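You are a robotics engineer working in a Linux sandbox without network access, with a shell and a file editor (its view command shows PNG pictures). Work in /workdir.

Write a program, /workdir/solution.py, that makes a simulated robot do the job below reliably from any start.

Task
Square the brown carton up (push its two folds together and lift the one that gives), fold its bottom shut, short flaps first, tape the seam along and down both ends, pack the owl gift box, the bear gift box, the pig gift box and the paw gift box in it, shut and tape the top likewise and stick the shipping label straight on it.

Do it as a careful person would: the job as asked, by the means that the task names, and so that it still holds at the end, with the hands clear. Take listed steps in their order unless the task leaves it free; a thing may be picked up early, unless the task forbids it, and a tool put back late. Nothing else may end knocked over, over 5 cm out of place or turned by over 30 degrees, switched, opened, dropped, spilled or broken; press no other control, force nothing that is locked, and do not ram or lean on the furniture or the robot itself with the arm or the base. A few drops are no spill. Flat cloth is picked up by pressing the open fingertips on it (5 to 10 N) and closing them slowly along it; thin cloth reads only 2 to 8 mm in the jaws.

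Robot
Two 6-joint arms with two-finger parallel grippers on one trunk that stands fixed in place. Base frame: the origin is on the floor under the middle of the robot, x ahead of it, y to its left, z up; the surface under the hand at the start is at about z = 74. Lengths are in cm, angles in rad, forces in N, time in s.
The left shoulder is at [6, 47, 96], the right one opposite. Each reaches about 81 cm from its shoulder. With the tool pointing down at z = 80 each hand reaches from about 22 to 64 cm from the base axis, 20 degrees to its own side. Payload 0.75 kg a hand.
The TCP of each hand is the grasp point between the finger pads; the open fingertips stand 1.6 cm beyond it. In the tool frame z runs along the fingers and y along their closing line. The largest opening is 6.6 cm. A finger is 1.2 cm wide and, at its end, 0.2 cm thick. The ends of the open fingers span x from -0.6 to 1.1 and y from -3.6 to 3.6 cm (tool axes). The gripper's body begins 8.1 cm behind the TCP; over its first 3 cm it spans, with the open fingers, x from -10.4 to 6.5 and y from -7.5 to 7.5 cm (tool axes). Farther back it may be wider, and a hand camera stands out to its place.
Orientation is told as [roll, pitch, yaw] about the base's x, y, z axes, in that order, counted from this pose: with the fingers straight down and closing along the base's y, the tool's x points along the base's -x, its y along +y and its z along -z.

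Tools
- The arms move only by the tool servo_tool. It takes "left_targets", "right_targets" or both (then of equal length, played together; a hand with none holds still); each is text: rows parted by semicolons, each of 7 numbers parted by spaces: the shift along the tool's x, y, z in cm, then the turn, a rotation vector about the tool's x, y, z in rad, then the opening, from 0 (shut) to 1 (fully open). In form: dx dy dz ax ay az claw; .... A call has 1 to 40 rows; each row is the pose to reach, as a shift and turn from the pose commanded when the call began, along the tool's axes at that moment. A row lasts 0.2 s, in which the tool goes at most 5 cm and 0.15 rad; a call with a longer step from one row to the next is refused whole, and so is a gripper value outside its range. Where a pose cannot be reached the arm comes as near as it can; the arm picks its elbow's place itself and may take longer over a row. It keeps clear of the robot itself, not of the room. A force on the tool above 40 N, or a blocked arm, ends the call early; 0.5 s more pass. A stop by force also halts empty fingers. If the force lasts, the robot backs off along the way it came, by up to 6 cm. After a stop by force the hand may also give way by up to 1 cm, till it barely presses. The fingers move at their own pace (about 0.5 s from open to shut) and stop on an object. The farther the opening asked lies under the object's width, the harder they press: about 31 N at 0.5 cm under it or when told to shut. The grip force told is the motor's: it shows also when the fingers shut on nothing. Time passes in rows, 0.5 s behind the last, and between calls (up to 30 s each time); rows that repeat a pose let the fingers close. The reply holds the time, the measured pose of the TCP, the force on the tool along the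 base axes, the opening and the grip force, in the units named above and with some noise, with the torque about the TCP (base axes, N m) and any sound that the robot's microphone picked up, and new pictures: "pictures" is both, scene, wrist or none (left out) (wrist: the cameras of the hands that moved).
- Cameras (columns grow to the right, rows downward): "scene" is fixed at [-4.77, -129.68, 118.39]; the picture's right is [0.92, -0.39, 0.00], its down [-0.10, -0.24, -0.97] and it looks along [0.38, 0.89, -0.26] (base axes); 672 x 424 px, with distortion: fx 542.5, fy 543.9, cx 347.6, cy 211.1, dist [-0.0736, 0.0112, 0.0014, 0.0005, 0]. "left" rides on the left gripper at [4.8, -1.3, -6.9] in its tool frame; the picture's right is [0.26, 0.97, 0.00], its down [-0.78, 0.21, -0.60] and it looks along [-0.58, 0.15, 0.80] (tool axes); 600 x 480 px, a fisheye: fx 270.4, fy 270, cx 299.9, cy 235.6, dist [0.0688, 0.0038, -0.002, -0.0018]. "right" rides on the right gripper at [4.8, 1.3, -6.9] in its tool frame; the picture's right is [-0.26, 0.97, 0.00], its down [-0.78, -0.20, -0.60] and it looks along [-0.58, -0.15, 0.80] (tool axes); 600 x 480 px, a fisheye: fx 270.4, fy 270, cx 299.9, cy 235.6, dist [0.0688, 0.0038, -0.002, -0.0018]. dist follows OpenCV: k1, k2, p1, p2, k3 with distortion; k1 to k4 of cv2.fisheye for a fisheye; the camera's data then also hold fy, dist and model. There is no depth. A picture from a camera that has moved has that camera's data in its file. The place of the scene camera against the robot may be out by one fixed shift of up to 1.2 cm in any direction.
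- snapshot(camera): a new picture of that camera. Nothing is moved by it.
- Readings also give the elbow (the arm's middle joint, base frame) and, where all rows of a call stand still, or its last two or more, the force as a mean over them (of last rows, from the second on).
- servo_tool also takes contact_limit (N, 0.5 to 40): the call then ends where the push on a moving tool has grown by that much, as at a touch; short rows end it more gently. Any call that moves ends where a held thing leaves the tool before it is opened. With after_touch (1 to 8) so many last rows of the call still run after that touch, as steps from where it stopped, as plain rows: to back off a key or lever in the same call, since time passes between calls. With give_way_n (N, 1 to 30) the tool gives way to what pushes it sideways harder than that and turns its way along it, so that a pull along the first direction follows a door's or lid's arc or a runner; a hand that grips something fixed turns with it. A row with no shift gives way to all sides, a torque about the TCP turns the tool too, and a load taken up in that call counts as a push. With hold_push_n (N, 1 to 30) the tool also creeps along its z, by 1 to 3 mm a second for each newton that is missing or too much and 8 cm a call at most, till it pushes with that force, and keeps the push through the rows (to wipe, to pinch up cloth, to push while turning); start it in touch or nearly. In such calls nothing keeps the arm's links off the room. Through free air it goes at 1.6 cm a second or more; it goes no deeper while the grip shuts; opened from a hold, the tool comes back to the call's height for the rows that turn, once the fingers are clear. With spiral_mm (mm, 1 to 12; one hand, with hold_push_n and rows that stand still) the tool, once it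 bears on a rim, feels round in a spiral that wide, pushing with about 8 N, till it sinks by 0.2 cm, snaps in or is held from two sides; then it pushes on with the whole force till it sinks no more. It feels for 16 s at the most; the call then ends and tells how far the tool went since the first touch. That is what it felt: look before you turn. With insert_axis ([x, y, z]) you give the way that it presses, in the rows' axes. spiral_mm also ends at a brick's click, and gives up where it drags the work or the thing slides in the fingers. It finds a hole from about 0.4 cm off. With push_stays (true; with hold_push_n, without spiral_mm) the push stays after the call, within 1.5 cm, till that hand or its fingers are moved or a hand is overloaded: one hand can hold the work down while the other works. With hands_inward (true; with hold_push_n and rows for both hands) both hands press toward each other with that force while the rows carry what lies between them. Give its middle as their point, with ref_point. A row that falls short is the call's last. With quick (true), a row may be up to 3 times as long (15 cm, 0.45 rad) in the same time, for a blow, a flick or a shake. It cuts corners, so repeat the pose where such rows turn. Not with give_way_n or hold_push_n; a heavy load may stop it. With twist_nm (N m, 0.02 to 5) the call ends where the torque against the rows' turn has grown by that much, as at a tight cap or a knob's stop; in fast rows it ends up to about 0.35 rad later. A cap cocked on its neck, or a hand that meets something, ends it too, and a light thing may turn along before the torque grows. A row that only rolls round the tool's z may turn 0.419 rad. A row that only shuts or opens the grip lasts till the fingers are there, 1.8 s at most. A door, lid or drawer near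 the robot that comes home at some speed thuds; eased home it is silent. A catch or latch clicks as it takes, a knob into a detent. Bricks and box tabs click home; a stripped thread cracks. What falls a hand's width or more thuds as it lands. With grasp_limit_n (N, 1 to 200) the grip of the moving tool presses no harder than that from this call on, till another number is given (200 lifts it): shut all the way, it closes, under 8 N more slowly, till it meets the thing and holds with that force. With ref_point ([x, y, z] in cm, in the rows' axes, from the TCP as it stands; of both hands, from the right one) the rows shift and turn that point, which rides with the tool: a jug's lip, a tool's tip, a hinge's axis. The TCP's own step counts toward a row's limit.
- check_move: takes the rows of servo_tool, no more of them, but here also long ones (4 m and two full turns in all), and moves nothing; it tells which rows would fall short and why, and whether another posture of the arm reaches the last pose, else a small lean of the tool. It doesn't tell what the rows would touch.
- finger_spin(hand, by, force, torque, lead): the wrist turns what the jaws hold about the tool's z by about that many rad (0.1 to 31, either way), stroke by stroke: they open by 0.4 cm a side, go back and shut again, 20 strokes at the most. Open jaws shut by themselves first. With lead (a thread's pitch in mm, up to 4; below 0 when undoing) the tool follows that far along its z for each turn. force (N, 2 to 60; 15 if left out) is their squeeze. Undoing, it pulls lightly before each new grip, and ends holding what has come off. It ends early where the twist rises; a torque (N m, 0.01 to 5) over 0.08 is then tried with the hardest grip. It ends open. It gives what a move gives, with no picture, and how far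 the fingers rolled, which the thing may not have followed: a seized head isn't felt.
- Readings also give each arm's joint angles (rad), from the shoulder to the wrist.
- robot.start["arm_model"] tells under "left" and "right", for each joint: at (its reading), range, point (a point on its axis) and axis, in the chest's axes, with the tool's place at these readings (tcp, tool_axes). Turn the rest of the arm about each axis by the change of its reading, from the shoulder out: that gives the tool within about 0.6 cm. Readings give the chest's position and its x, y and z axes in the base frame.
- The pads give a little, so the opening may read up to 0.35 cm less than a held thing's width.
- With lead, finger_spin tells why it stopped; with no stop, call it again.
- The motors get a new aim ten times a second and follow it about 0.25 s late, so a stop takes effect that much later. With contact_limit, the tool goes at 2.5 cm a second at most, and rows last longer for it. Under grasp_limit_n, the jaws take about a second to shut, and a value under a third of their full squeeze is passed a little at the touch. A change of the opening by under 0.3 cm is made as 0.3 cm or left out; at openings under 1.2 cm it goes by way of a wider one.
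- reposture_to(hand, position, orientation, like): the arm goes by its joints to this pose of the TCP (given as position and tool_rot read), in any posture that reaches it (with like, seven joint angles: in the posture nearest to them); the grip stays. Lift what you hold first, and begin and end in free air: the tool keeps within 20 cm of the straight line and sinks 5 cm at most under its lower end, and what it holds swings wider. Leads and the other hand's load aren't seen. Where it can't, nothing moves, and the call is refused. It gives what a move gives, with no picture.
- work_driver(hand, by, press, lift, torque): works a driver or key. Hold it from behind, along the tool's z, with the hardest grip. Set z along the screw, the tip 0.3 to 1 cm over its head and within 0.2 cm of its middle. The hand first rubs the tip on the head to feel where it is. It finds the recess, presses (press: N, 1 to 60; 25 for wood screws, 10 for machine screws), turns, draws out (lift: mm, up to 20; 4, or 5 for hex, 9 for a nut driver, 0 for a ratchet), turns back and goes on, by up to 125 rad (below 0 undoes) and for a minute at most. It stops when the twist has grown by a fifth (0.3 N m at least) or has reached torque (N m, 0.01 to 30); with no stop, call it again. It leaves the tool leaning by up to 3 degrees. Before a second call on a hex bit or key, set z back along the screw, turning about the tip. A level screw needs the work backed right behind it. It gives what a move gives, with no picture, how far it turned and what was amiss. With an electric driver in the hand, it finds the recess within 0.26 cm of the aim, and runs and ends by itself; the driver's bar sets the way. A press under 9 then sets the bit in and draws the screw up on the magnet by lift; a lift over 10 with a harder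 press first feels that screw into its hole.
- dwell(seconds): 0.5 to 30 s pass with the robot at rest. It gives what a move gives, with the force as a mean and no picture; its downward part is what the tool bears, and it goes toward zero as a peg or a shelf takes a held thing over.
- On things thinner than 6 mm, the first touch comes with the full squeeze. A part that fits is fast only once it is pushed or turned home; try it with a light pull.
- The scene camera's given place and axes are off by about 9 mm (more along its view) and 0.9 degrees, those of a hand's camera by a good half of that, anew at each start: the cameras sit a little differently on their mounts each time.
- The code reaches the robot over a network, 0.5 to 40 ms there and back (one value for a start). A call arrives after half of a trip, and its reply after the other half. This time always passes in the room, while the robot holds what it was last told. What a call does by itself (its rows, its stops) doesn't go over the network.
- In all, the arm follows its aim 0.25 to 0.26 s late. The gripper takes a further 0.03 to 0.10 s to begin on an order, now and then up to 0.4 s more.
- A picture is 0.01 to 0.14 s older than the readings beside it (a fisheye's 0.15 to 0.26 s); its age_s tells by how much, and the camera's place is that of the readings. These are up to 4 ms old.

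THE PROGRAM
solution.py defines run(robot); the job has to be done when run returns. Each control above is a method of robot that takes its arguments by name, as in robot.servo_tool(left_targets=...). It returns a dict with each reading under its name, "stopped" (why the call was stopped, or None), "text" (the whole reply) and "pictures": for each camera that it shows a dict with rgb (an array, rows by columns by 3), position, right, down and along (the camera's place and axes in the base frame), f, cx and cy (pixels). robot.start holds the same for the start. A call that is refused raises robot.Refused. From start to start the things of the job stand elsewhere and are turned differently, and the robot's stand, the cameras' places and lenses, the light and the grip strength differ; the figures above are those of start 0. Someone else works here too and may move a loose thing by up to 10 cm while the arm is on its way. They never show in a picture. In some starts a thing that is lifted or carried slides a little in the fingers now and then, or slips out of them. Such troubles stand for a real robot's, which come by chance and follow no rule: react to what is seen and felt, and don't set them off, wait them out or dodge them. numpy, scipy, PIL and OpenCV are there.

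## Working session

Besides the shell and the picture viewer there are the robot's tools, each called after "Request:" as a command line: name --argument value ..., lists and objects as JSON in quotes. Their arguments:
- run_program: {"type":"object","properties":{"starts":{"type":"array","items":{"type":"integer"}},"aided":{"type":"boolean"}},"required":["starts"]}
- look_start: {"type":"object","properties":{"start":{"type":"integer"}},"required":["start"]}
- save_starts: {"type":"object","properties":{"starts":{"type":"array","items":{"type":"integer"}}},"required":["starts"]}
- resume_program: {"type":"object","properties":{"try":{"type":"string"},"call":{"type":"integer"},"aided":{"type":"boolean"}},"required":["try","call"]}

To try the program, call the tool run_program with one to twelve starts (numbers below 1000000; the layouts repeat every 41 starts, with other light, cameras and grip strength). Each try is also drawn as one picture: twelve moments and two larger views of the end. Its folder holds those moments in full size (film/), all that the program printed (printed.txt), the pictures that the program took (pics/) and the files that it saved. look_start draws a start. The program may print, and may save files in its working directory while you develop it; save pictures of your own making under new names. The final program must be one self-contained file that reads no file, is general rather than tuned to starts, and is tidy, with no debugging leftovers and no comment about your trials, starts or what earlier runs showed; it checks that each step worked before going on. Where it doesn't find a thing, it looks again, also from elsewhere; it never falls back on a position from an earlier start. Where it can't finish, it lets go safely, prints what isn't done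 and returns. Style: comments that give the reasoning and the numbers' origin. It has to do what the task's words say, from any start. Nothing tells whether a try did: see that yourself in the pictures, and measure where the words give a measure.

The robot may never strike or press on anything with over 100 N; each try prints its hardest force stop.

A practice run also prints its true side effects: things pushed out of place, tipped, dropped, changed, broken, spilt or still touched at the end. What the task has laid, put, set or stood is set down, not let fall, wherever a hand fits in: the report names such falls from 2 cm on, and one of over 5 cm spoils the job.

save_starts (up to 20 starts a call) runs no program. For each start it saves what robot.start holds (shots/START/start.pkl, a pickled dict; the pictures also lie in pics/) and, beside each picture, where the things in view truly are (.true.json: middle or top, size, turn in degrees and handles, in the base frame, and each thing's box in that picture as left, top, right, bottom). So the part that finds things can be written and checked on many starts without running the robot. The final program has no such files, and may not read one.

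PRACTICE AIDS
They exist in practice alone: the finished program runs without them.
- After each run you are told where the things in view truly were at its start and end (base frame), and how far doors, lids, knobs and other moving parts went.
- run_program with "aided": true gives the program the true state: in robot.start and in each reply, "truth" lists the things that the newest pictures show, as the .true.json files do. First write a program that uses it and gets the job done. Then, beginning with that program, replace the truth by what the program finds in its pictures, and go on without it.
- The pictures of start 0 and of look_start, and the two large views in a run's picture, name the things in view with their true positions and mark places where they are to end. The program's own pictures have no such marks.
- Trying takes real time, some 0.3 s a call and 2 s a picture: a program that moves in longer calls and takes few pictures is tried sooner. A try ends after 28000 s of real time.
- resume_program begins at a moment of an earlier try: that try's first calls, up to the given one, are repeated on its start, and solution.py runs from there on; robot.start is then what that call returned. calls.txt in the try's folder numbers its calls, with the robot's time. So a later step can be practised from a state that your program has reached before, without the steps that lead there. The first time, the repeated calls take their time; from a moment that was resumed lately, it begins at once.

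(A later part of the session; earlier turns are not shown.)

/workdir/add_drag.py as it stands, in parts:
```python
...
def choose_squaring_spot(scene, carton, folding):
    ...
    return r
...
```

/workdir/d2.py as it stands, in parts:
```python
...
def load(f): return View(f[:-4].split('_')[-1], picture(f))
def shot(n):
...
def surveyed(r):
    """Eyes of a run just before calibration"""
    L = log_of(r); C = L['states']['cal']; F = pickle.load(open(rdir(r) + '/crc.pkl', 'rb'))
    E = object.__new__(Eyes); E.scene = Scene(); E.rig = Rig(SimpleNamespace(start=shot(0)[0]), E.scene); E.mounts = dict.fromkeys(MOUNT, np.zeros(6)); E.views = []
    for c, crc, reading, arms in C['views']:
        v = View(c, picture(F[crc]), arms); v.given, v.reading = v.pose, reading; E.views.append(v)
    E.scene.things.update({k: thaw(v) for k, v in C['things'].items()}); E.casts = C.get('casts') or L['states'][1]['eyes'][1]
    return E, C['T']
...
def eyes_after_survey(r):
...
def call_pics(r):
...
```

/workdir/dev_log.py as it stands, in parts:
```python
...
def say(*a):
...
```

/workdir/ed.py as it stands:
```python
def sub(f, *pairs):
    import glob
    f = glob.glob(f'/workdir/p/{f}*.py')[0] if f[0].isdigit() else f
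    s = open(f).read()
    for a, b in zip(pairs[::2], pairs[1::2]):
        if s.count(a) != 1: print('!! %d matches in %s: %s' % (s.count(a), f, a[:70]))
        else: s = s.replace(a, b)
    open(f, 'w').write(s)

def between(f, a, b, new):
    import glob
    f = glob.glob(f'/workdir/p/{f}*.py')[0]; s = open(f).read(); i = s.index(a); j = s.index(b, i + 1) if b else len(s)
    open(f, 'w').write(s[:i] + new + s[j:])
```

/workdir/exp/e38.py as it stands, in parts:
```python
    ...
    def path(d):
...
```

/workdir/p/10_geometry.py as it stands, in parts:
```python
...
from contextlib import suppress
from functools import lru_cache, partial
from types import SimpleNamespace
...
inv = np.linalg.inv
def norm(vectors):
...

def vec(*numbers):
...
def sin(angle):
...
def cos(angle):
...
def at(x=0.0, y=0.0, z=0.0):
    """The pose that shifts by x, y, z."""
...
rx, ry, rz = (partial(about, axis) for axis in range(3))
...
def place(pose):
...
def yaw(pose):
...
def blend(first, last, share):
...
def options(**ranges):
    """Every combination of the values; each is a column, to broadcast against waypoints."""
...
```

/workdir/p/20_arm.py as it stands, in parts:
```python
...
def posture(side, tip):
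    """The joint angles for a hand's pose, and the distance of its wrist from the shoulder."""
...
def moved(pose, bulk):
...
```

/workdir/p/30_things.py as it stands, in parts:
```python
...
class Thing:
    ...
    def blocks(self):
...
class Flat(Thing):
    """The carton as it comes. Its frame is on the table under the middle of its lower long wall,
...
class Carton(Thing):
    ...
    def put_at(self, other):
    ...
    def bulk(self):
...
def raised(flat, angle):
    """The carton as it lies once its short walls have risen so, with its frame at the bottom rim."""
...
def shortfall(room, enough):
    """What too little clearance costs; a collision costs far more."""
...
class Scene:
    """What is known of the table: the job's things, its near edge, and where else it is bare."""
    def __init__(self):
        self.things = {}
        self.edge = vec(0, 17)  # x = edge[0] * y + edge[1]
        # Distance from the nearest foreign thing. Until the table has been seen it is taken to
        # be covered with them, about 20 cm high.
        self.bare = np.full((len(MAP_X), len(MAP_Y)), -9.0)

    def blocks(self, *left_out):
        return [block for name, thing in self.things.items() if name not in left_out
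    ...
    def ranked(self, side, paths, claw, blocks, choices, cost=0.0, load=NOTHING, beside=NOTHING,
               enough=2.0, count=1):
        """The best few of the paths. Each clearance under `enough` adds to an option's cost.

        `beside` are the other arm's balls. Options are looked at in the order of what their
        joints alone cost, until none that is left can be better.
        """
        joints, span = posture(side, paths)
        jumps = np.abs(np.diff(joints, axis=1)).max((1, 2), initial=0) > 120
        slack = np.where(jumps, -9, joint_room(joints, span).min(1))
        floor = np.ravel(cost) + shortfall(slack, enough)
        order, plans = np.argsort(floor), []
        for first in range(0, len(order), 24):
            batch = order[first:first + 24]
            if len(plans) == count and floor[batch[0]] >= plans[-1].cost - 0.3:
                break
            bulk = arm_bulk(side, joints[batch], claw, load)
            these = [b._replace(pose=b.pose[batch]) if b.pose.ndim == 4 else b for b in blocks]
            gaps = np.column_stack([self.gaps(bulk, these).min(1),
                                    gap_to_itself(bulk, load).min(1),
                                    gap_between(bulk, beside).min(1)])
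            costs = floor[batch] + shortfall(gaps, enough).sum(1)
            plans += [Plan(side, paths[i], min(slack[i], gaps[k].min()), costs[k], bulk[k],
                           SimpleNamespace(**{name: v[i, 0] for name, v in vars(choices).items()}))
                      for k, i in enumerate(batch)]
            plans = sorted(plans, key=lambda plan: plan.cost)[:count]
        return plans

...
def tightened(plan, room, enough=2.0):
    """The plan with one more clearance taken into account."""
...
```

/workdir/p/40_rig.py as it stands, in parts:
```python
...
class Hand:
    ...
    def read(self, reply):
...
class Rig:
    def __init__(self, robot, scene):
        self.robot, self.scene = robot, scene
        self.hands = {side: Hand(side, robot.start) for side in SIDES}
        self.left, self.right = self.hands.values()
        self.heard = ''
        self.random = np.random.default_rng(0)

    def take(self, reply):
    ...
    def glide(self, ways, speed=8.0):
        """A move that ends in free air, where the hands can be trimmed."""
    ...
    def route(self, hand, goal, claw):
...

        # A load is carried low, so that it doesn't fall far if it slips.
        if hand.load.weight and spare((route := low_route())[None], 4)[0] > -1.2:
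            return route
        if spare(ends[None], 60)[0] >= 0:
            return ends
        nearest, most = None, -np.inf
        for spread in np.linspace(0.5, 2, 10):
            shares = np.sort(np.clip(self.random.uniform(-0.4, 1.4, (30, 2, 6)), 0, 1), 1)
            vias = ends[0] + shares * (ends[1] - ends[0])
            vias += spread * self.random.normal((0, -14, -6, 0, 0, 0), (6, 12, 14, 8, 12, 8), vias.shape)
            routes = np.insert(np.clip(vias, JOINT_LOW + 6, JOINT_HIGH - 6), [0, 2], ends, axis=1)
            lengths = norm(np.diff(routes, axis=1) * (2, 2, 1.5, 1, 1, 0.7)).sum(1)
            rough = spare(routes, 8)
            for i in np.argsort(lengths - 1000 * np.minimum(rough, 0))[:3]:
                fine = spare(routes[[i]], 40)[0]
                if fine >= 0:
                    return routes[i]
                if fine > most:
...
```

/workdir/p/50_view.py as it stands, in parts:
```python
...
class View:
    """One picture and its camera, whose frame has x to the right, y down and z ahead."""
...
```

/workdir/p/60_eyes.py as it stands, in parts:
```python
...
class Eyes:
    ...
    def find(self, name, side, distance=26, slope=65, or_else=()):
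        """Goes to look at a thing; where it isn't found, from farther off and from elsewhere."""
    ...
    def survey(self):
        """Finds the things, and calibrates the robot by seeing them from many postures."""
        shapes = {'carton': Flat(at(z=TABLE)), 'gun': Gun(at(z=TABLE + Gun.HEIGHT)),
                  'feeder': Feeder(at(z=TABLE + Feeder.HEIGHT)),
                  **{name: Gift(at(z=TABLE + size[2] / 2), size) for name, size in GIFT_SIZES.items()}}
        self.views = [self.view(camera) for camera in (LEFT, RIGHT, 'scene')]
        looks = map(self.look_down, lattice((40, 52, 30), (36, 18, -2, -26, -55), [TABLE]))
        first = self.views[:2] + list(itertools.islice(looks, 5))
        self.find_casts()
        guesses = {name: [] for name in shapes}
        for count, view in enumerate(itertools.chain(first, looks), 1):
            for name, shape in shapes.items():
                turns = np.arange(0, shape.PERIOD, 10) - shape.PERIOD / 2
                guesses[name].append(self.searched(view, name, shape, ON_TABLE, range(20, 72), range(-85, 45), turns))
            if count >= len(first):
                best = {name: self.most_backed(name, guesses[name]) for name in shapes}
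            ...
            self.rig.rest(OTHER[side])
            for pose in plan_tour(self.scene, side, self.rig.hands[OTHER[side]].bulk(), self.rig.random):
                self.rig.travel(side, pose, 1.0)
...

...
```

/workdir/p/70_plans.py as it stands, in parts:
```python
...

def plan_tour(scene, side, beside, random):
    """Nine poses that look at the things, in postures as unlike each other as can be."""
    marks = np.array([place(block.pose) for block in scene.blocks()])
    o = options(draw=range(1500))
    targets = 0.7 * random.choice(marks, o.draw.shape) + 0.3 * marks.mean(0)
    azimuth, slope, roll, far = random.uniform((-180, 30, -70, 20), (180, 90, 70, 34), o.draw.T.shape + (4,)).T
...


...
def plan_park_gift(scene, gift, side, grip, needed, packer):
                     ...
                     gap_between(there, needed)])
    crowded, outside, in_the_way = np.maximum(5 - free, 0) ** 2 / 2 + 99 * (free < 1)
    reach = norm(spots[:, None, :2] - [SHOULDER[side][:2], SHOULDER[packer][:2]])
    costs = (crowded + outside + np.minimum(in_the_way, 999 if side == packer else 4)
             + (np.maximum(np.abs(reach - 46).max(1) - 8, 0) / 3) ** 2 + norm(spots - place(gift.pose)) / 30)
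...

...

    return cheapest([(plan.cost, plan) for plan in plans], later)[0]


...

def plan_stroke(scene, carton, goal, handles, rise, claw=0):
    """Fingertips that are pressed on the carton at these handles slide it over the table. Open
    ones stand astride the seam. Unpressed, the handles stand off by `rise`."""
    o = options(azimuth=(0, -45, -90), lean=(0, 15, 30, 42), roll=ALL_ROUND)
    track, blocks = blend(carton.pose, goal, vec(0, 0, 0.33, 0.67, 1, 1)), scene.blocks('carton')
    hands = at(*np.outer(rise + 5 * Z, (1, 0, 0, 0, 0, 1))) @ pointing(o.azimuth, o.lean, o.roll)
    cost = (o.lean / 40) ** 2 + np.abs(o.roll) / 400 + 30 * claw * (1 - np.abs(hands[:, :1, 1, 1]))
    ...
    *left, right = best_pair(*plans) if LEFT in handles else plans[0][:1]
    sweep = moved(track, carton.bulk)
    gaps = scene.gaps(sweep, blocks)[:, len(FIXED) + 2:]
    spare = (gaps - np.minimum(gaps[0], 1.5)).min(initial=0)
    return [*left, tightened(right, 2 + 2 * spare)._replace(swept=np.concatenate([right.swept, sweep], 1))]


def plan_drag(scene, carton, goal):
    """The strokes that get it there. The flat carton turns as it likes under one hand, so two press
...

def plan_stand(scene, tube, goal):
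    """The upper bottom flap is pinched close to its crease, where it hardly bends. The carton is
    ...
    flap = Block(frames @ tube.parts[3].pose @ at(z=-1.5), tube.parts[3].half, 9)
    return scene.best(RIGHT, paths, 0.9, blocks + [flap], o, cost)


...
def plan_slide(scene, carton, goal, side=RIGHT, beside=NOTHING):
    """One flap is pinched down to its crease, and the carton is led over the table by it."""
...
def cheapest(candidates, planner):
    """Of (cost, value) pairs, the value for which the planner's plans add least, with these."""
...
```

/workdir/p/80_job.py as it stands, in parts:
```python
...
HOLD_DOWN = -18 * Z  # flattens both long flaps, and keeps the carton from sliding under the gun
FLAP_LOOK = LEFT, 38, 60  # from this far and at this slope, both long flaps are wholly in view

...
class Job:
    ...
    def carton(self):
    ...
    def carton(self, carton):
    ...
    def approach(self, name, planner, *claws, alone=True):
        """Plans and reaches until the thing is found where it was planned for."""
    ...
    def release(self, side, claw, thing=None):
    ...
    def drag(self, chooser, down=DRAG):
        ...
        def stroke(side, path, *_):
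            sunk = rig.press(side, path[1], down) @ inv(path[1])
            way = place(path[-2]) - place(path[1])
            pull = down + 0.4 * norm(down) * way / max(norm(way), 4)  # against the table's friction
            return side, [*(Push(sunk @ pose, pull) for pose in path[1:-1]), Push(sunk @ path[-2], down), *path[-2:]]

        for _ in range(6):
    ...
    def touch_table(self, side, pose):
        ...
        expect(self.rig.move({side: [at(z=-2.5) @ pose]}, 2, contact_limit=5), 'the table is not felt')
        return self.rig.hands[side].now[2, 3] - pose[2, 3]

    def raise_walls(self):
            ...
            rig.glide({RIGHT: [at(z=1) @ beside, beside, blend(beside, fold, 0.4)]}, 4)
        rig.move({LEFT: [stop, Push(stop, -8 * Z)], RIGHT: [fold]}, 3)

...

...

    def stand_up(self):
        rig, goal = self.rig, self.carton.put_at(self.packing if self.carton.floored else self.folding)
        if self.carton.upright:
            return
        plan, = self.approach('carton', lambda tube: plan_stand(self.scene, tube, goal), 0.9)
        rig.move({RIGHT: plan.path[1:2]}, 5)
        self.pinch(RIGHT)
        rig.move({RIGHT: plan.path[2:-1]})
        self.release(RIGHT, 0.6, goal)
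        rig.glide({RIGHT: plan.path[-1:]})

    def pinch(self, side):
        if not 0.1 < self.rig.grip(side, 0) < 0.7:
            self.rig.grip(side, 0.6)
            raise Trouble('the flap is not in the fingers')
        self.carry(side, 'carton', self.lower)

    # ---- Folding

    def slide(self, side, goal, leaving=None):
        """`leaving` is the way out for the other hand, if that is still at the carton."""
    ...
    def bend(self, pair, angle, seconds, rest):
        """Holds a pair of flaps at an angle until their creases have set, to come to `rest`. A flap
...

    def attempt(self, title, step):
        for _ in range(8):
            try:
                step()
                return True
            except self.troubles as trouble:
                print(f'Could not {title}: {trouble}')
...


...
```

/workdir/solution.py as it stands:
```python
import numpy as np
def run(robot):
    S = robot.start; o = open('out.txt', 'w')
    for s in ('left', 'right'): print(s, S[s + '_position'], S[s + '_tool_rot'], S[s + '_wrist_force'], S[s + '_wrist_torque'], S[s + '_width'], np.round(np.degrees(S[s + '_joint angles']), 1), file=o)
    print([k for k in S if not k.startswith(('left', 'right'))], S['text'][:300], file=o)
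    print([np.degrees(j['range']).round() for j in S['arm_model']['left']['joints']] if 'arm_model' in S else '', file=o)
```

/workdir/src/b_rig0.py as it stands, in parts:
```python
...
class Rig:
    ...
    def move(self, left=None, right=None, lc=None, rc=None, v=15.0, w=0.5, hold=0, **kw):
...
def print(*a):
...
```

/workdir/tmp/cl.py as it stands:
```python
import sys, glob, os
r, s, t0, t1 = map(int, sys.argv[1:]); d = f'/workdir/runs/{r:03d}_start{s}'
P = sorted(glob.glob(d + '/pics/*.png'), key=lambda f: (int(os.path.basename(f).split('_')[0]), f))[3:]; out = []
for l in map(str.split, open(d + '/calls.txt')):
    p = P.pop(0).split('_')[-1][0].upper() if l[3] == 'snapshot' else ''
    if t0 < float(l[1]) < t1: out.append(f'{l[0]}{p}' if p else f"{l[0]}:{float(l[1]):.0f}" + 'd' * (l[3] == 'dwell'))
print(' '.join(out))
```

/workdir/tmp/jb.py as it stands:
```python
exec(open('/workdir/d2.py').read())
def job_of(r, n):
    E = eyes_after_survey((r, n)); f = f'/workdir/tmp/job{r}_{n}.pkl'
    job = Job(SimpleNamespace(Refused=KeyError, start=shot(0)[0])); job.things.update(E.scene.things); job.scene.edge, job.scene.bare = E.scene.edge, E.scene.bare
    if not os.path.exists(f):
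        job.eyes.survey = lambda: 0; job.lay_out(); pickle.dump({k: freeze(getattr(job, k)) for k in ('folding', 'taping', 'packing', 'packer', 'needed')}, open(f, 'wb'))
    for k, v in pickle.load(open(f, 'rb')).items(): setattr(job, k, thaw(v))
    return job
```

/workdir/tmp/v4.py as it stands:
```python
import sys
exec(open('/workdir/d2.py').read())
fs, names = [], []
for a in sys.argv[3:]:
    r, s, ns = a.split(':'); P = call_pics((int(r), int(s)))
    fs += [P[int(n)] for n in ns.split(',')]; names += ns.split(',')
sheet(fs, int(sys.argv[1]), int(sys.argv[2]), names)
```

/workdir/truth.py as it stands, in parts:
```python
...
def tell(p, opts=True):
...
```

View /workdir/tmp/a.png

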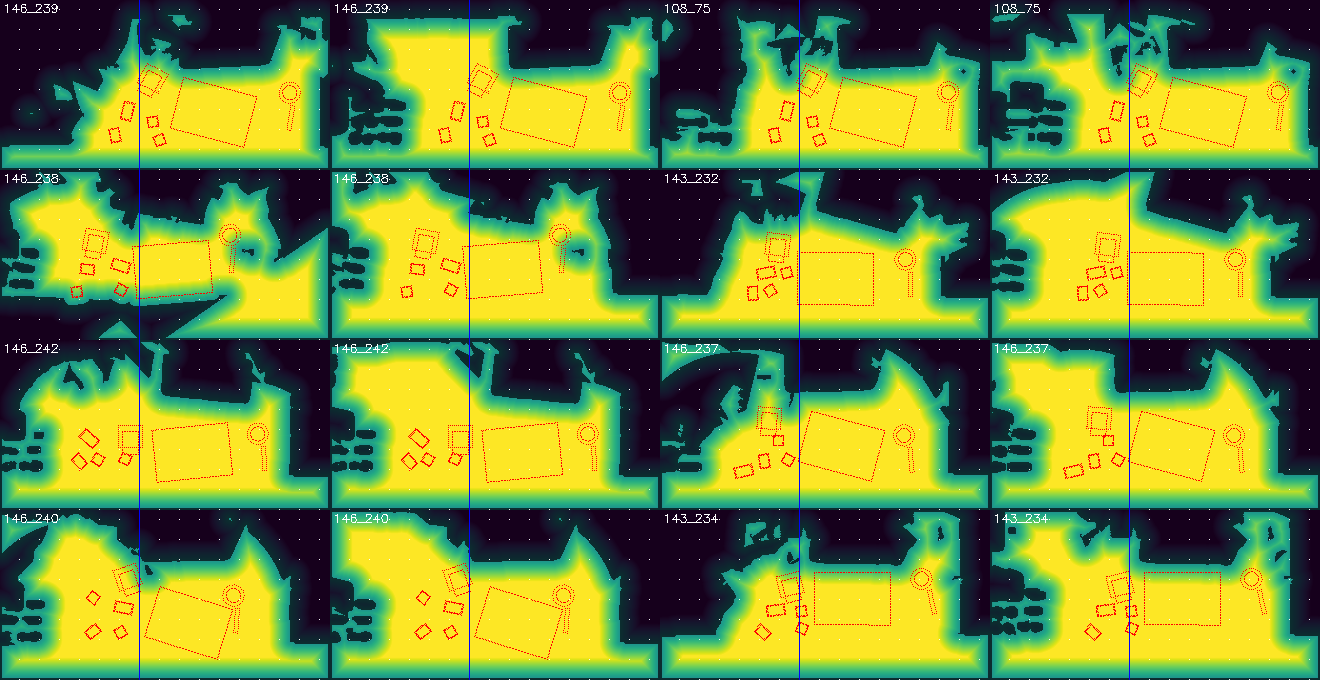

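```bash
cd /workdir; export OMP_NUM_THREADS=1 OPENBLAS_NUM_THREADS=1; cat > tmp/e.py <<'E'
from ed import *
sub('70', '''def plan_stroke(scene, carton, goal, handles, rise, claw=0):
''', '''def plan_track(scene, carton, goal):
    """The carton's way to a pose, and the room on it. It first steps aside if a corner might catch
    on something. The nearer it lies to a thing, the less it may close in on it."""
    o, legs = options(aside=(0, 2, 4), azimuth=ALL_ROUND), np.linspace(0, 4, 13)
    aside, share = o.aside * np.interp(legs, range(5), (0, 1, 1, 1, 0)), np.maximum(legs - 1, 0) / 3
    tracks = at(aside * cos(o.azimuth), aside * sin(o.azimuth)) @ blend(carton.pose, goal, share)
    gaps = np.delete(scene.gaps(moved(tracks, carton.bulk), scene.blocks('carton')), 1, -1)
    known = np.minimum(gaps[..., len(FIXED) + 1:], 1.5)
    rooms = 2 - 3 * ((known[:, :1] - known) / np.maximum(known[:, :1], 0.3)).max((1, 2), initial=0)
    best = np.argmin(o.aside[:, 0] / 3 + shortfall(rooms, 2) + (np.maximum(3 - gaps, 0) ** 2).sum(2).mean(1))
    return tracks[best, [0, 0, 3, 6, 9, 12, 12]], rooms[best]


def plan_stroke(scene, carton, goal, handles, rise, claw=0):
''', '''    track, blocks = blend(carton.pose, goal, vec(0, 0, 0.33, 0.67, 1, 1)), scene.blocks('carton')
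    hands = at(*np.outer(rise + 5 * Z, (1, 0, 0, 0, 0, 1))) @''', '''    (track, room), blocks = plan_track(scene, carton, goal), scene.blocks('carton')
    hands = at(*np.outer(rise + 5 * Z, (1, 0, 0, 0, 0, 0, 1))) @''', '''    sweep = moved(track, carton.bulk)
    gaps = scene.gaps(sweep, blocks)[:, len(FIXED) + 2:]
    spare = (gaps - np.minimum(gaps[0], 1.5)).min(initial=0)
    return [*left, tightened(right, 2 + 2 * spare)._replace(swept=np.concatenate([right.swept, sweep], 1))]
''', '''    return [*left, tightened(right, room)._replace(swept=np.concatenate([right.swept, moved(track, carton.bulk)], 1))]
''', 'def plan_stand(scene, tube, goal):', 'def plan_stand(scene, tube, goal, side=RIGHT):',
"    return scene.best(RIGHT, paths, 0.9, blocks + [flap], o, cost)", "    return scene.best(side, paths, 0.9, blocks + [flap], o, cost)",
"** 2 / 2 + 99 * (free < 1)\n", "** 2 / 2 + 99 * (free < 1) + 999 * (free < 0)\n",
"np.minimum(in_the_way, 999 if side == packer else 4)", "np.minimum(in_the_way, 200 if side == packer else 4)",
"cheapest([(plan.cost, plan) for plan in plans], later)", "cheapest([(plan.cost + 999 * (plan.room < 0), plan) for plan in plans], later)")
sub('80', '''            way = place(path[-2]) - place(path[1])
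            pull = down + 0.4 * norm(down) * way / max(norm(way), 4)  # against the table's friction
            return side, [*(Push(sunk @ pose, pull) for pose in path[1:-1]), Push(sunk @ path[-2], down), *path[-2:]]
''', '''            ways = np.gradient(place(path[1:-1]), axis=0)
            pulls = [down + 0.4 * norm(down) * way / max(norm(way), 1.3) for way in ways]  # the table's friction
            return side, [*map(Push, sunk @ path[1:-1], pulls), Push(sunk @ path[-2], down), *path[-2:]]
''', '''        return self.rig.hands[side].now[2, 3] - pose[2, 3]
''', '''        touch = self.rig.hands[side].now
        self.rig.move({side: [SKIM @ touch]})
        return touch[2, 3] - pose[2, 3]
''', "rig.move({LEFT: [stop, Push(stop, -8 * Z)], RIGHT: [fold]}, 3)", "rig.move({LEFT: [SKIM @ stop, Push(stop, -8 * Z)], RIGHT: [fold]}, 3)",
"FLAP_LOOK = ", "SKIM = at(z=0.25)  # leaning fingertips jam if they are pushed along while they touch the table\nFLAP_LOOK = ",
'''        plan, = self.approach('carton', lambda tube: plan_stand(self.scene, tube, goal), 0.9)
        rig.move({RIGHT: plan.path[1:2]}, 5)
        self.pinch(RIGHT)
        rig.move({RIGHT: plan.path[2:-1]})
        self.release(RIGHT, 0.6, goal)
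        rig.glide({RIGHT: plan.path[-1:]})
''', '''
        def planner(tube):
            right, left = (plan_stand(self.scene, tube, goal, side) for side in (RIGHT, LEFT))
            return right if right.room > min(left.room, 0.2) else left

        plan, = self.approach('carton', planner, 0.9)
        rig.move({plan.side: plan.path[1:2]}, 5)
        self.pinch(plan.side)
        rig.move({plan.side: plan.path[2:-1]})
        self.release(plan.side, 0.6, goal)
        rig.glide({plan.side: plan.path[-1:]})
''', '''    def attempt(self, title, step):
        for _ in range(8):
            try:
''', '''    def attempt(self, title, step):
        """What has failed three times is tried in other ways than the one that seems best."""
        for failures in range(8):
            self.scene.whim = 3.0 * (failures >= 3)
            try:
''')
sub('30', '''        self.bare = np.full((len(MAP_X), len(MAP_Y)), -9.0)
''', '''        self.bare = np.full((len(MAP_X), len(MAP_Y)), -9.0)
        self.random, self.whim = np.random.default_rng(0), 0.0  # plans' costs vary by this much at random
''', '''        scene = Scene()
        scene.edge, scene.bare = self.edge, self.bare
''', '''        scene = copy(self)
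''', "        floor = np.ravel(cost) + shortfall(slack, enough)\n", "        floor = np.ravel(cost) + shortfall(slack, enough) + self.random.uniform(0, self.whim, len(slack))\n")
sub('10', "from functools import", "from copy import copy\nfrom functools import")
sub('40', "        self.random = np.random.default_rng(0)\n", "", "np.clip(self.random.uniform", "np.clip(self.scene.random.uniform", "spread * self.random.normal", "spread * self.scene.random.normal")
sub('60', "self.rig.hands[OTHER[side]].bulk(), self.rig.random):", "self.rig.hands[OTHER[side]].bulk()):")
sub('70', "def plan_tour(scene, side, beside, random):", "def plan_tour(scene, side, beside):", "    o = options(draw=range(1500))\n", "    o, random = options(draw=range(1500)), scene.random\n")
E
PYTHONPATH=. python3 tmp/e.py; grep -n "random" p/*.py dry*.py d2.py truth.py | cut -c1-140; sed -n 1,26p p/10_geometry.py; awk 'length > 120' p/*.py
cat > tmp/k2.py <<'E'
exec(open('/workdir/tmp/jb.py').read())
import time
job = job_of(146, 244); T = job.things
for g in ('pig', 'paw'): del T[g]
for x, y, w in ((32.8, 3.1, -17), (32, 4, -20), (33, 6, -25), (33, 10, -10), (34, 0, 0)):
    T['carton'] = raised(Flat(at(x, y, TABLE) @ rz(w)), 86)
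    for s in SIDES: p = plan_stand(job.scene, T['carton'], job.folding, s); print(tell(p), round(p.cost, 1))
job = job_of(146, 241); T = job.things
for g in GIFT_SIZES: del T[g]
for pose in (T['carton'].pose, at(34.6, -9.9, TABLE) @ rz(-16.4)):
    t = time.time(); c = T['carton'] = Flat(pose); spot, plans = choose_squaring_spot(job.scene, c, job.folding)
    print(round(time.time() - t), place(pose), yaw(pose), '->', place(spot.pose), yaw(spot.pose), [tell(p, 0) for p in plans])
    for st in plan_drag(job.scene, c, spot):
        tr = st[0].path[1:-1] @ inv(st[0].path[1]) @ pose
        print(len(st), place(tr)[:, :2].round(1).tolist(), job.scene.gaps(moved(tr, c.bulk), job.scene.blocks('carton'))[:, 6:].min(1).round(1)); pose = tr[-1]
E
python3 tmp/k2.py; cat tmp/k4.txt; ls tmp/views*
```

```text
p/30_things.py:309:        self.random, self.whim = np.random.default_rng(0), 0.0  # plans' costs vary by this much at random
p/30_things.py:347:        floor = np.ravel(cost) + shortfall(slack, enough) + self.random.uniform(0, self.whim, len(slack))
p/40_rig.py:197:        ends with as much as there is. Ways round are drawn at random, mostly with the arm raised."""
p/40_rig.py:238:            shares = np.sort(np.clip(self.scene.random.uniform(-0.4, 1.4, (30, 2, 6)), 0, 1), 1)
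p/40_rig.py:240:            vias += spread * self.scene.random.normal((0, -14, -6, 0, 0, 0), (6, 12, 14, 8, 12, 8), vias.shape)
p/55_fit.py:71:def fit_outline(view, model, others, mean, spread, random):
p/55_fit.py:85:        starts = random.normal(size=(count, len(mean))) * np.linspace(0, reach / 40, count)[:, None]
p/60_eyes.py:134:                block_diag(np.diag(PLAY[view.camera] ** 2), inv(weight)), self.rig.random)
p/70_plans.py:25:    o, random = options(draw=range(1500)), scene.random
p/70_plans.py:26:    targets = 0.7 * random.choice(marks, o.draw.shape) + 0.3 * marks.mean(0)
p/70_plans.py:27:    azimuth, slope, roll, far = random.uniform((-180, 30, -70, 20), (180, 90, 70, 34), o.draw.T.shape + (4,)).T
d2.py:126:    E.rig = SimpleNamespace(random=np.random.default_rng(0), wait=lambda s: 0, hands={s: SimpleNamespace(now=l.get('tip')) for s i
"""Makes up a flat carton, packs four gift boxes in it, tapes it shut and labels it.

The parts of this file, in order: geometry, the arms' kinematics and bulk, the things and the
room that they leave, driving the arms, seeing, planning each step, and the job itself.

Lengths are in cm, angles in degrees, forces in N. A pose is a 4 x 4 matrix, or an array of
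them: planning lays out every way of doing a step as an array [option, waypoint] and rates them
all at once. A hand's pose is that of the point between the ends of its fingers.
"""
import itertools
from collections import namedtuple
from contextlib import suppress
from copy import copy
from functools import lru_cache, partial
from types import SimpleNamespace

import cv2
import numpy as np
from scipy import ndimage
from scipy.linalg import block_diag
from scipy.spatial.transform import Rotation


class Trouble(Exception):
    """A step can't be done as things stand, or didn't work."""

stand/l -0.8 reach@9 roll=0 lean=20 shor=0.8 turn=180 lift=9 58.3
stand/r 1.2 rail-bench@1 roll=180 lean=-20 shor=2.2 turn=0 lift=9 14.1
stand/l -0.8 reach@9 roll=0 lean=20 shor=0.8 turn=180 lift=9 59.5
stand/r 1.2 rail-bench@1 roll=180 lean=-20 shor=2.2 turn=0 lift=9 15.7
stand/l -0.8 reach@9 roll=0 lean=20 shor=0.8 turn=180 lift=9 59.3
stand/r -2.5 q2@0 roll=0 lean=-20 shor=0.8 turn=0 lift=9 117.4
stand/l -0.8 reach@9 roll=0 lean=20 shor=0.8 turn=180 lift=9 54.0
stand/r 1.2 rail-bench@1 roll=180 lean=-20 shor=2.2 turn=0 lift=3 13.6
stand/l -0.8 reach@9 roll=0 lean=20 shor=0.8 turn=180 lift=3 48.3
stand/r 1.3 rail-bench@1 roll=180 lean=0 shor=0.8 turn=0 lift=3 1.0
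20 [ 45.73 -19.17  74.06] 8.668764554597008 -> [ 32.4  -22.09  74.06] -3.331247959158347 ['square/l 0.9 other', 'square/r 1.6 finger-table@1', 'stand/r 1.4 rail-bench@1', 'stroke/l 1.8 rail-11x8x0@1', 'stroke/r 0.4 other']
2 [[45.7, -19.2], [41.7, -19.2], [37.3, -20.1], [32.8, -21.1], [32.4, -22.1]] [1.8 2.4 2.  0.8 0.7]
3 [34.6 -9.9 74. ] -16.4 -> [32.96 -6.6  74.  ] -4.3999999999999995 ['square/l 1.2 finger-table@1', 'square/r 1.6 finger-table@1', 'stand/r 1.3 rail-bench@1', 'stroke/l 3.5 finger-table@3', 'stroke/r 2.0 other']
2 [[34.6, -9.9], [31.8, -12.7], [31.2, -11.6], [30.7, -10.5], [33.0, -6.6]] [-0.8  2.7  2.   3.   1.7]
tmp/views108_75.pkl
tmp/views143_232.pkl
tmp/views143_234.pkl
tmp/views146_237.pkl
tmp/views146_238.pkl
tmp/views146_239.pkl
tmp/views146_240.pkl
tmp/views146_241.pkl
tmp/views146_242.pkl
tmp/views146_243.pkl
tmp/views146_244.pkl
```

```bash
cd /workdir; export OMP_NUM_THREADS=1 OPENBLAS_NUM_THREADS=1; cat > tmp/e.py <<'E'
from ed import *
sub('60', "self.rig.random)", "self.scene.random)")
between('80', "    def stand_up(self):", "    def pinch(self, side):", '''    def stand_up(self):
        """If the carton has slid out of the right hand's reach, the left one does it."""
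        def goal(side):
            return self.carton.put_at(self.packing if self.carton.floored or side == LEFT else self.folding)

        def planner(tube):
            left, right = (plan_stand(self.scene, tube, goal(side), side) for side in SIDES)
            return right if right.room > min(left.room, 0.2) else left

        if self.carton.upright:
            return
        (side, path, *_), = self.approach('carton', planner, 0.9)
        rig, standing = self.rig, goal(side)
        rig.move({side: path[1:2]}, 5)
        self.pinch(side)
        rig.move({side: path[2:-1]})
        self.release(side, 0.6, standing)
        rig.glide({side: path[-1:]})

''')
E
PYTHONPATH=. python3 tmp/e.py; grep -n "def stand_up" -A28 p/80_job.py | tail -10
cat > tmp/k2.py <<'E'
exec(open('/workdir/tmp/jb.py').read())
job = job_of(146, 244); T = job.things
for g in ('pig', 'paw'): del T[g]
for x, y, w in ((32.8, 3.1, -17), (32, 4, -20), (33, 6, -25), (33, 10, -10), (34, 0, 0), (34, -3, -35), (40, 5, -20)):
    T['carton'] = c = raised(Flat(at(x, y, TABLE) @ rz(w)), 86)
    for s, g in zip(SIDES, (job.packing, job.folding)): p = plan_stand(job.scene, c, c.put_at(g), s); print(tell(p), round(p.cost, 1))
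print(tell(plan_slide(job.scene, c.put_at(job.packing), job.folding)))
E
python3 tmp/k2.py; python3 tmp/cl.py 146 238 560 1000; cat runs/146_start238/printed.txt
```

```text
282-    def pinch(self, side):
283-        if not 0.1 < self.rig.grip(side, 0) < 0.7:
284-            self.rig.grip(side, 0.6)
285-            raise Trouble('the flap is not in the fingers')
286-        self.carry(side, 'carton', self.lower)
287-
288-    # ---- Folding
289-
290-    def slide(self, side, goal, leaving=None):
291-        """`leaving` is the way out for the other hand, if that is still at the carton."""
stand/l 1.1 reach@5 roll=0 lean=20 shor=2.2 turn=180 lift=9 14.9
stand/r 1.2 rail-bench@1 roll=180 lean=-20 shor=2.2 turn=0 lift=9 14.1
stand/l 1.2 rail-bench@1 roll=0 lean=20 shor=2.2 turn=180 lift=9 15.6
stand/r 1.2 rail-bench@1 roll=180 lean=-20 shor=2.2 turn=0 lift=9 15.7
stand/l 1.2 rail-bench@1 roll=0 lean=20 shor=2.2 turn=180 lift=9 15.6
stand/r -2.5 q2@0 roll=0 lean=-20 shor=0.8 turn=0 lift=9 117.4
stand/l 1.2 other roll=0 lean=10 shor=0.8 turn=180 lift=9 8.1
stand/r 1.2 rail-bench@1 roll=180 lean=-20 shor=2.2 turn=0 lift=3 13.6
stand/l 1.2 other roll=0 lean=10 shor=0.8 turn=180 lift=3 2.8
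stand/r 1.3 rail-bench@1 roll=180 lean=0 shor=0.8 turn=0 lift=3 1.0
stand/l -0.5 reach@5 roll=0 lean=20 shor=0.8 turn=180 lift=3 52.9
stand/r 0.6 self roll=0 lean=-20 shor=0.8 turn=0 lift=9 18.1
stand/l 1.3 reach@5 roll=0 lean=20 shor=2.2 turn=180 lift=3 10.9
stand/r 1.3 other roll=180 lean=-20 shor=2.2 turn=0 lift=3 10.7
slide/r 2.3 other flap=1 roll=-90 tilt=0 shor=0.8
271:560 272:562 273:566 274:567 275:569 276:572 277:577 278:578d 279L 280S 281:586 282:590 283:591d 284L 285R 286S 287:598 288:603d 289:607 290:611 291:612 292:613d 293L 294S 295:620 296:625 297:626d 298L 299R 300S 301:631 302:641d 303:645 304:650 305:651 306:652d 307L 308S 309:666 310:669 311:670d 312L 313S 314:675 315:676d 316L 317S 318:679d 319:680 320:680d 321L 322S 323:688 324:691 325:692d 326R 327S 328:695 329:696 330:699 331:701 332:702 333:706 334:710 335:712d 336L 337S 338:717 339:721 340:722d 341R 342S 343:728 344:730 345:731 346:733 347:735 348:739 349:743 350:744d 351L 352S 353:754 354:756 355:760 356:761d 357L 358R 359S 360:768 361:773d 362:778 363:782 364:784 365:784d 366L 367S 368:791 369:792d 370L 371S 372:804 373:806 374:811 375:812d 376L 377R 378S 379:820 380:846d 381:851 382:856 383:858 384:859d 385L 386S 387:867 388:872 389:873d 390L 391R 392S 393:881 394:883d 395:888 396:892 397:896 398:899 399:900d 400L 401S 402:912 403:913d 404L 405S 406:919 407:924 408:925d 409R 410S 411:928 412:930 413:932 414:934 415:936 416:940 417:943 418:944d 419L 420S 421:953 422:956 423:957d 424L 425R 426S 427:964 428:990d 429:994 430:998 431:1000
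Could not find the things and lay the work out: the left hand has no room to look round
Could not fold the short bottom flaps: the carton is not found
Could not fold the short bottom flaps: there is no room for the hands at the carton
Could not fold the short bottom flaps: a flap is jammed
Done.
```

```bash
cd /workdir; export OMP_NUM_THREADS=1 OPENBLAS_NUM_THREADS=1; grep -c "def pinch" p/80_job.py; python3 tmp/v4.py 4 450 146:238:279,293,307,316,351,366,376,385,390,391,400,401
```

```text
1
```

View /workdir/tmp/a.png

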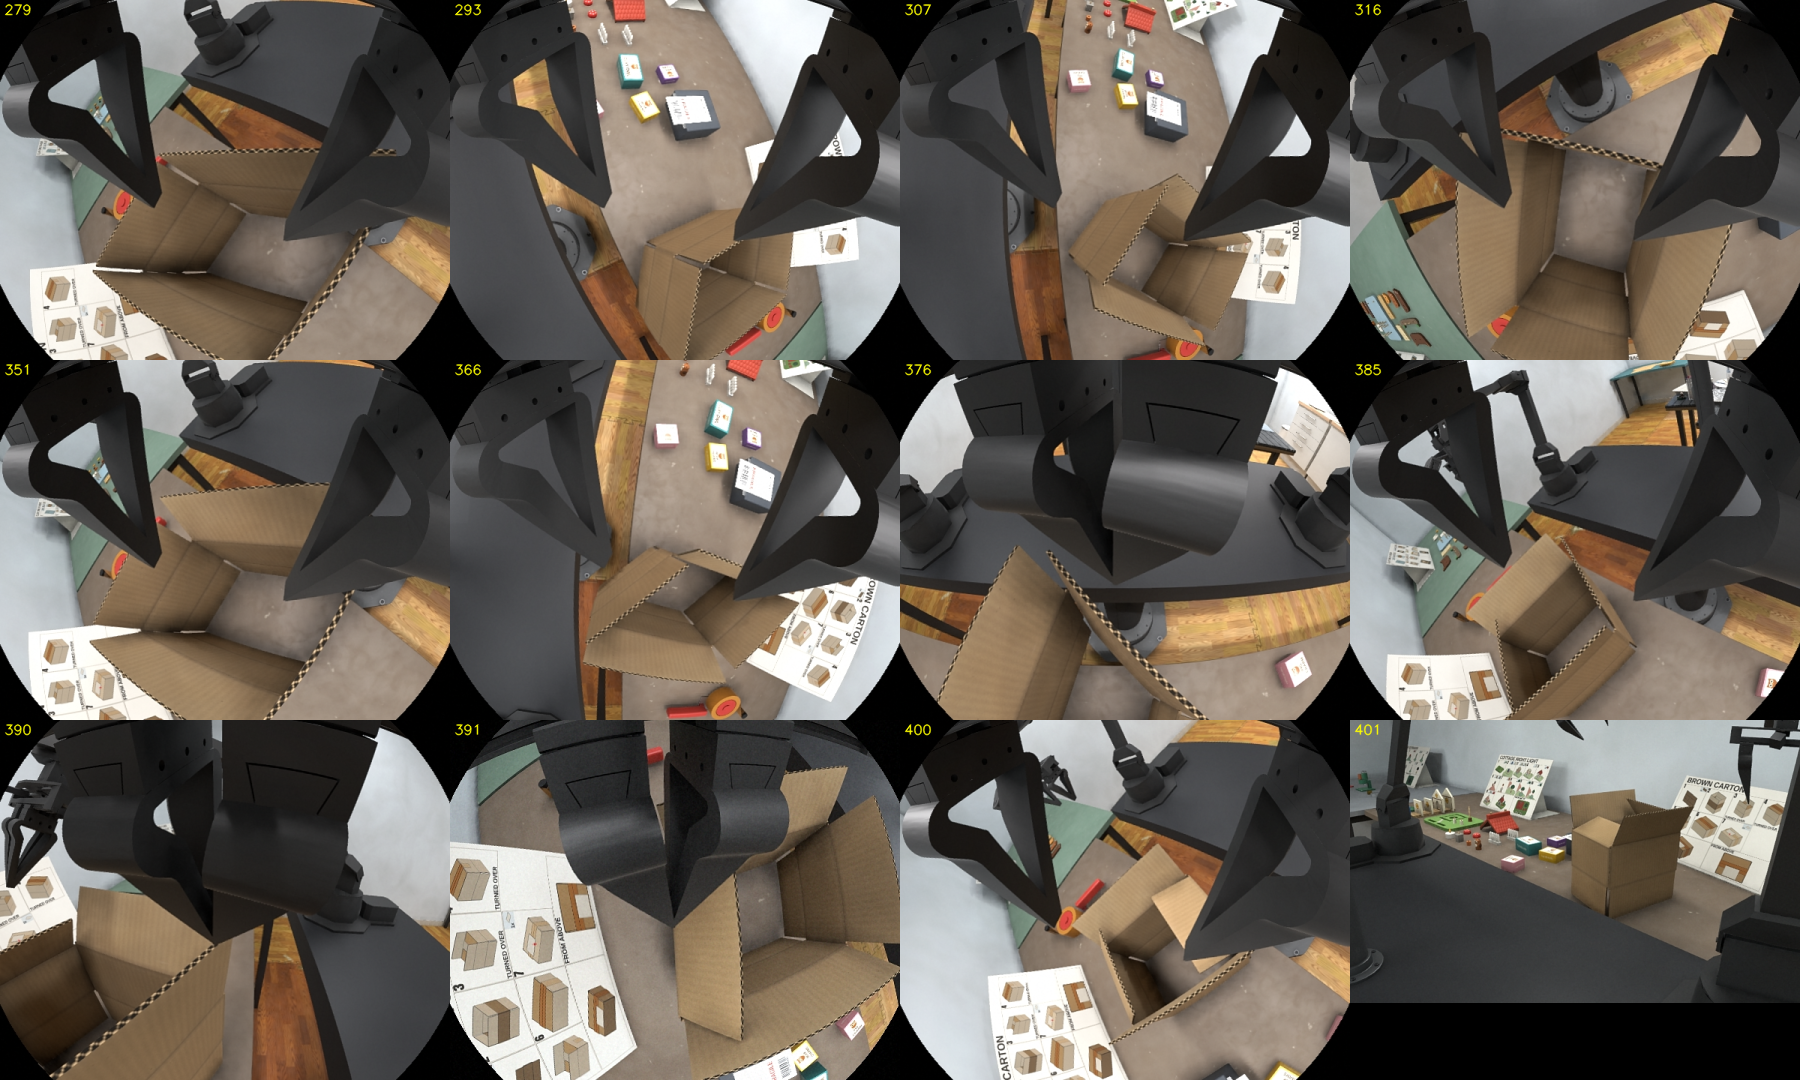

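```bash
cd /workdir; export OMP_NUM_THREADS=1 OPENBLAS_NUM_THREADS=1; python3 tmp/v4.py 4 450 146:238:280,284,285,286,294,298,299,300,308,337,352,367
```

```text
(no output)
```

View /workdir/tmp/a.png

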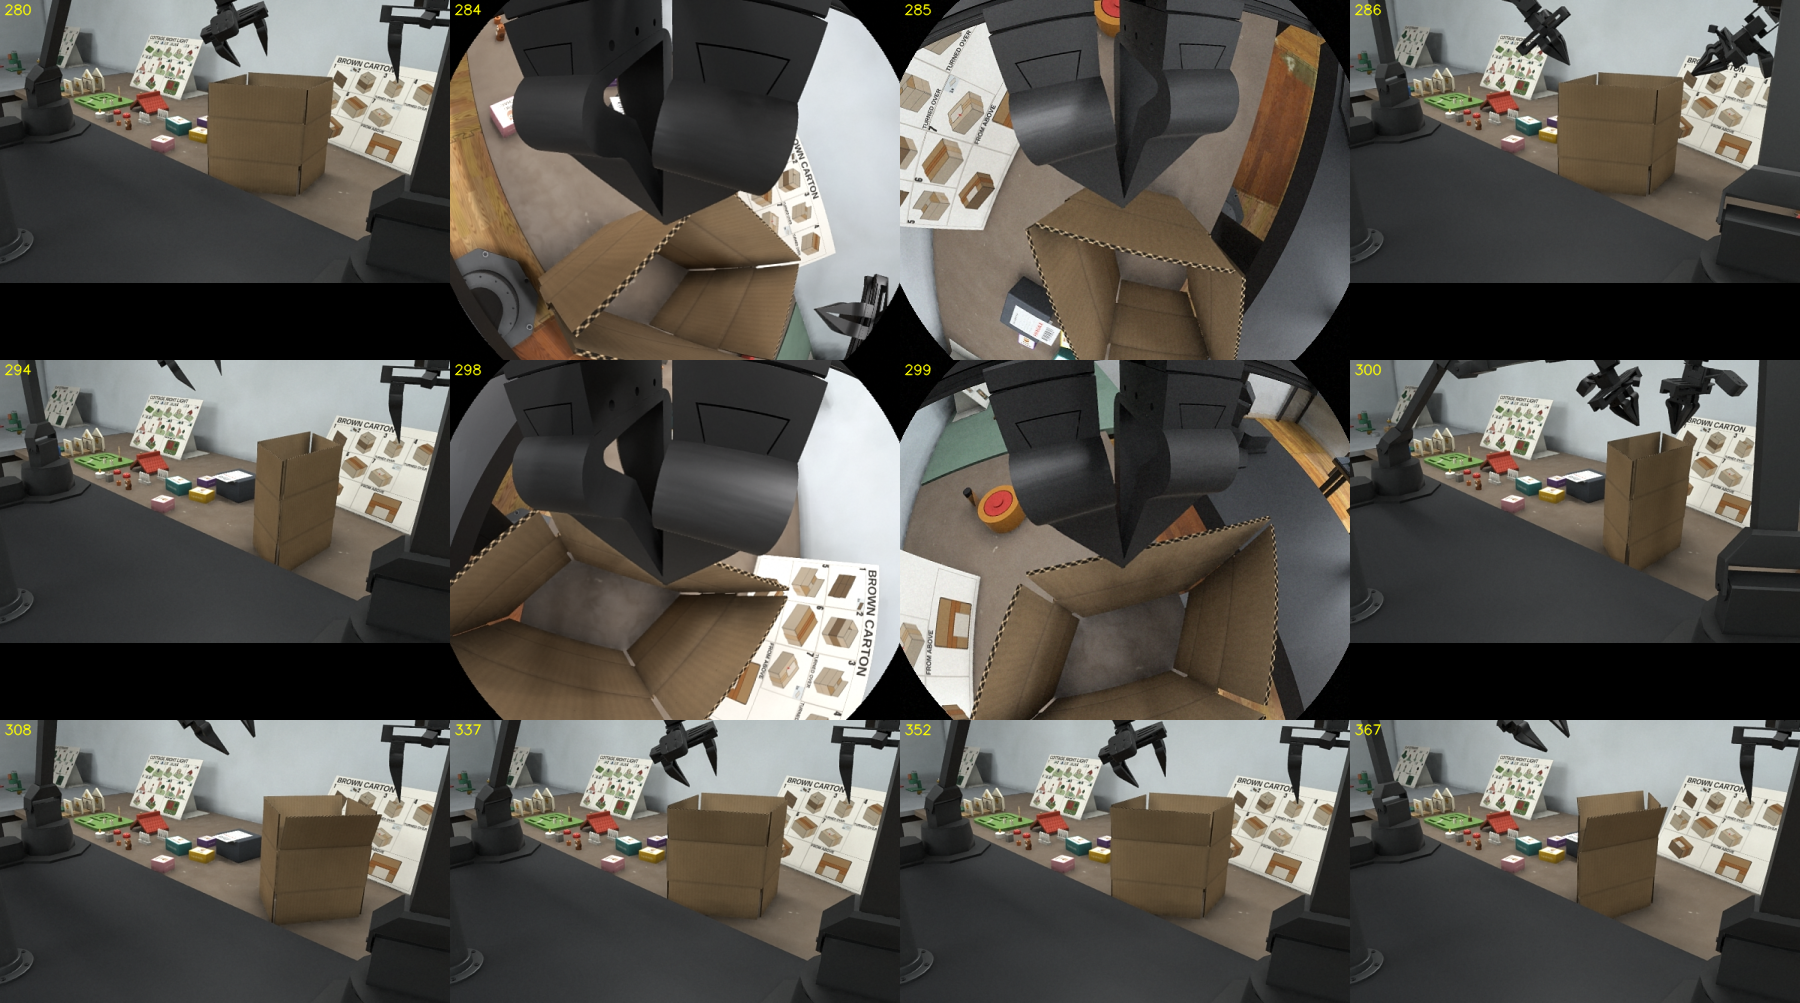

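```bash
cd /workdir; export OMP_NUM_THREADS=1 OPENBLAS_NUM_THREADS=1; cat add_trace.py; ls tmp/views* | wc -l; cat > tmp/k7.py <<'E'
exec(open('/workdir/d2.py').read())
S = shot(0)[0]; rig = Rig(SimpleNamespace(start=S), Scene())
mount = {s: inv(rig.hands[s].reading) @ View(s, S['pictures'][s]).pose for s in SIDES}
P = call_pics((146, 238))
for c, s in ((284, LEFT), (285, RIGHT), (357, LEFT), (358, RIGHT), (376, LEFT), (377, RIGHT), (424, LEFT), (425, RIGHT)):
    p = load(P[c]).pose @ inv(mount[s]); q, span = posture(s, p); print(c, place(p).round(1), 'z', p[:3, 2].round(2), 'y', p[:3, 1].round(2), q.round(), span.round(1))
E
python3 tmp/k7.py; python3 tmp/cl.py 146 238 0 300 | tr ' ' '\n' | grep -v : | tr '\n' ' '
```

```text
_send0 = Rig.send
def send_traced(self, commands, **limits):
    f = sys._getframe(); names = []
    while f: names.append(f.f_code.co_name); f = f.f_back
    if names[1:3] != ['move', 'bend']: return _send0(self, commands, **limits)
    n = len(commands[LEFT])
    for a in [0] + list(range(6, n, 3)):
        b = 6 if a == 0 else a + 3
        try: _send0(self, {s: c[a:b] for s, c in commands.items()}, **limits)
        finally:
            self.robot.snapshot(camera='scene'); tr = truth_of('carton', self.scene.things['carton'])
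            say(' r%d' % b, np.r_[place(tr.pose)[:2], yaw(tr.pose)], np.r_[tr.skew, tr.flaps].round().astype(int), *[x for h in self.hands.values() for x in (place(inv(tr.pose) @ h.now), 'm', h.miss @ tr.pose[:3, :3])])
    return False
import sys
Rig.send = send_traced
def attempt1(self, title, step):
    try: step(); return True
    except self.troubles as t: print(t); return False
Job.attempt = attempt1
13
284 [ 33.5   8.1 103.1] z [ 0.34 -0.57 -0.74] y [-0.37  0.65 -0.67] [ 52.  -3. 107.   8.  35.  77.] 40.6
285 [ 48.2 -16.8 101.8] z [-0.2   0.66 -0.73] y [0.8  0.54 0.27] [19. 28. 67. 44. 85. 65.] 53.6
357 [ 32.8   7.3 102.9] z [ 0.33 -0.58 -0.74] y [-0.87 -0.49 -0.01] [ 54.  -3. 108.   8.  34. 168.] 40.3
358 [ 47.4 -17.4 102.2] z [-0.35  0.57 -0.74] y [-0.84 -0.54 -0.02] [ 20.  35.  53.  41. 100. -99.] 56.6
376 [ 26.   -0.2 103.4] z [-0.01 -0.02 -1.  ] y [-0.31 -0.95  0.02] [  67.   34.   41.    1.  104. -131.] 58.5
377 [ 47.8  -6.2 102.3] z [-0.01  0.47 -0.88] y [ 0.98 -0.16 -0.1 ] [ 36.  35.  46.  23.  82. 137.] 57.8
424 [ 36.1   2.3 101.4] z [ 0. -0. -1.] y [-0.3  -0.96  0.  ] [  56.   44.   27.    0.  109. -141.] 60.0
425 [ 46.  -14.4 100.7] z [-0.07  0.1  -0.99] y [ 0.83  0.55 -0.  ] [36. 34. 47.  7. 99. 93.] 57.7
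2R 3S 7L 10L 14R 17R 20R 23R 26R 29R 32R 35R 38R 41R 44R 47R 50L 51R 52S 54L 56L 59R 62R 65R 68R 71R 74R 77R 80R 83R 86R 89R 92R 96L 99L 102L 105L 108L 111L 114L 117L 120L 123L 124S 127L 133L 139L 140S 143L 149L 155L 156S 159L 165L 172R 173S 
```

```bash
cd /workdir; export OMP_NUM_THREADS=1 OPENBLAS_NUM_THREADS=1; cat > tmp/k8.py <<'E'
exec(open('/workdir/d2.py').read())
r = (146, 238); P = call_pics(r); _p = pics_of
pics_of = lambda r: _p(r)[:3] + [f for c, f in P.items() if c >= 50]
E = eyes_after_survey(r); print([h.faults.round(1) for h in E.rig.hands.values()], E.scene.edge)
E
python3 tmp/k8.py; cat > add_b1.py <<'E'

def fold_short(self):
    self.eyes.find('carton', LEFT); self.bend(SHORT, 90, 5, 58); raise SystemError('enough')
Job.fold_short = fold_short
_reach = Job.reach
def reach(self, *a, **k):
    r = _reach(self, *a, **k); say(*map(tell, r)); return r
Job.reach = reach
E
python3 mkf.py 146 238 280 5 5 'Carton(None).standing(40.5,-4.4,121)' add_trace.py add_b1.py
```

```text
[array([ 0.6,  0.5, -0.6, -0.7,  0.7,  2.7,  0.5,  0.6,  0. ]), array([-1. , -0.1,  0.5,  1. , -0.3,  2.5, -0.4,  1. ,  0.1])] [ 0.01 28.85]
folding [40.  -4.  92.1] 120 skew 0.0 flaps [0. 0. 0. 0.] taping [ 38.  -14.   92.1] 135 skew 0.0 flaps [0. 0. 0. 0.] packing [38.   8.  84.3] 95 skew 0.0 flaps [-20. -20. -45. -45.]
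```

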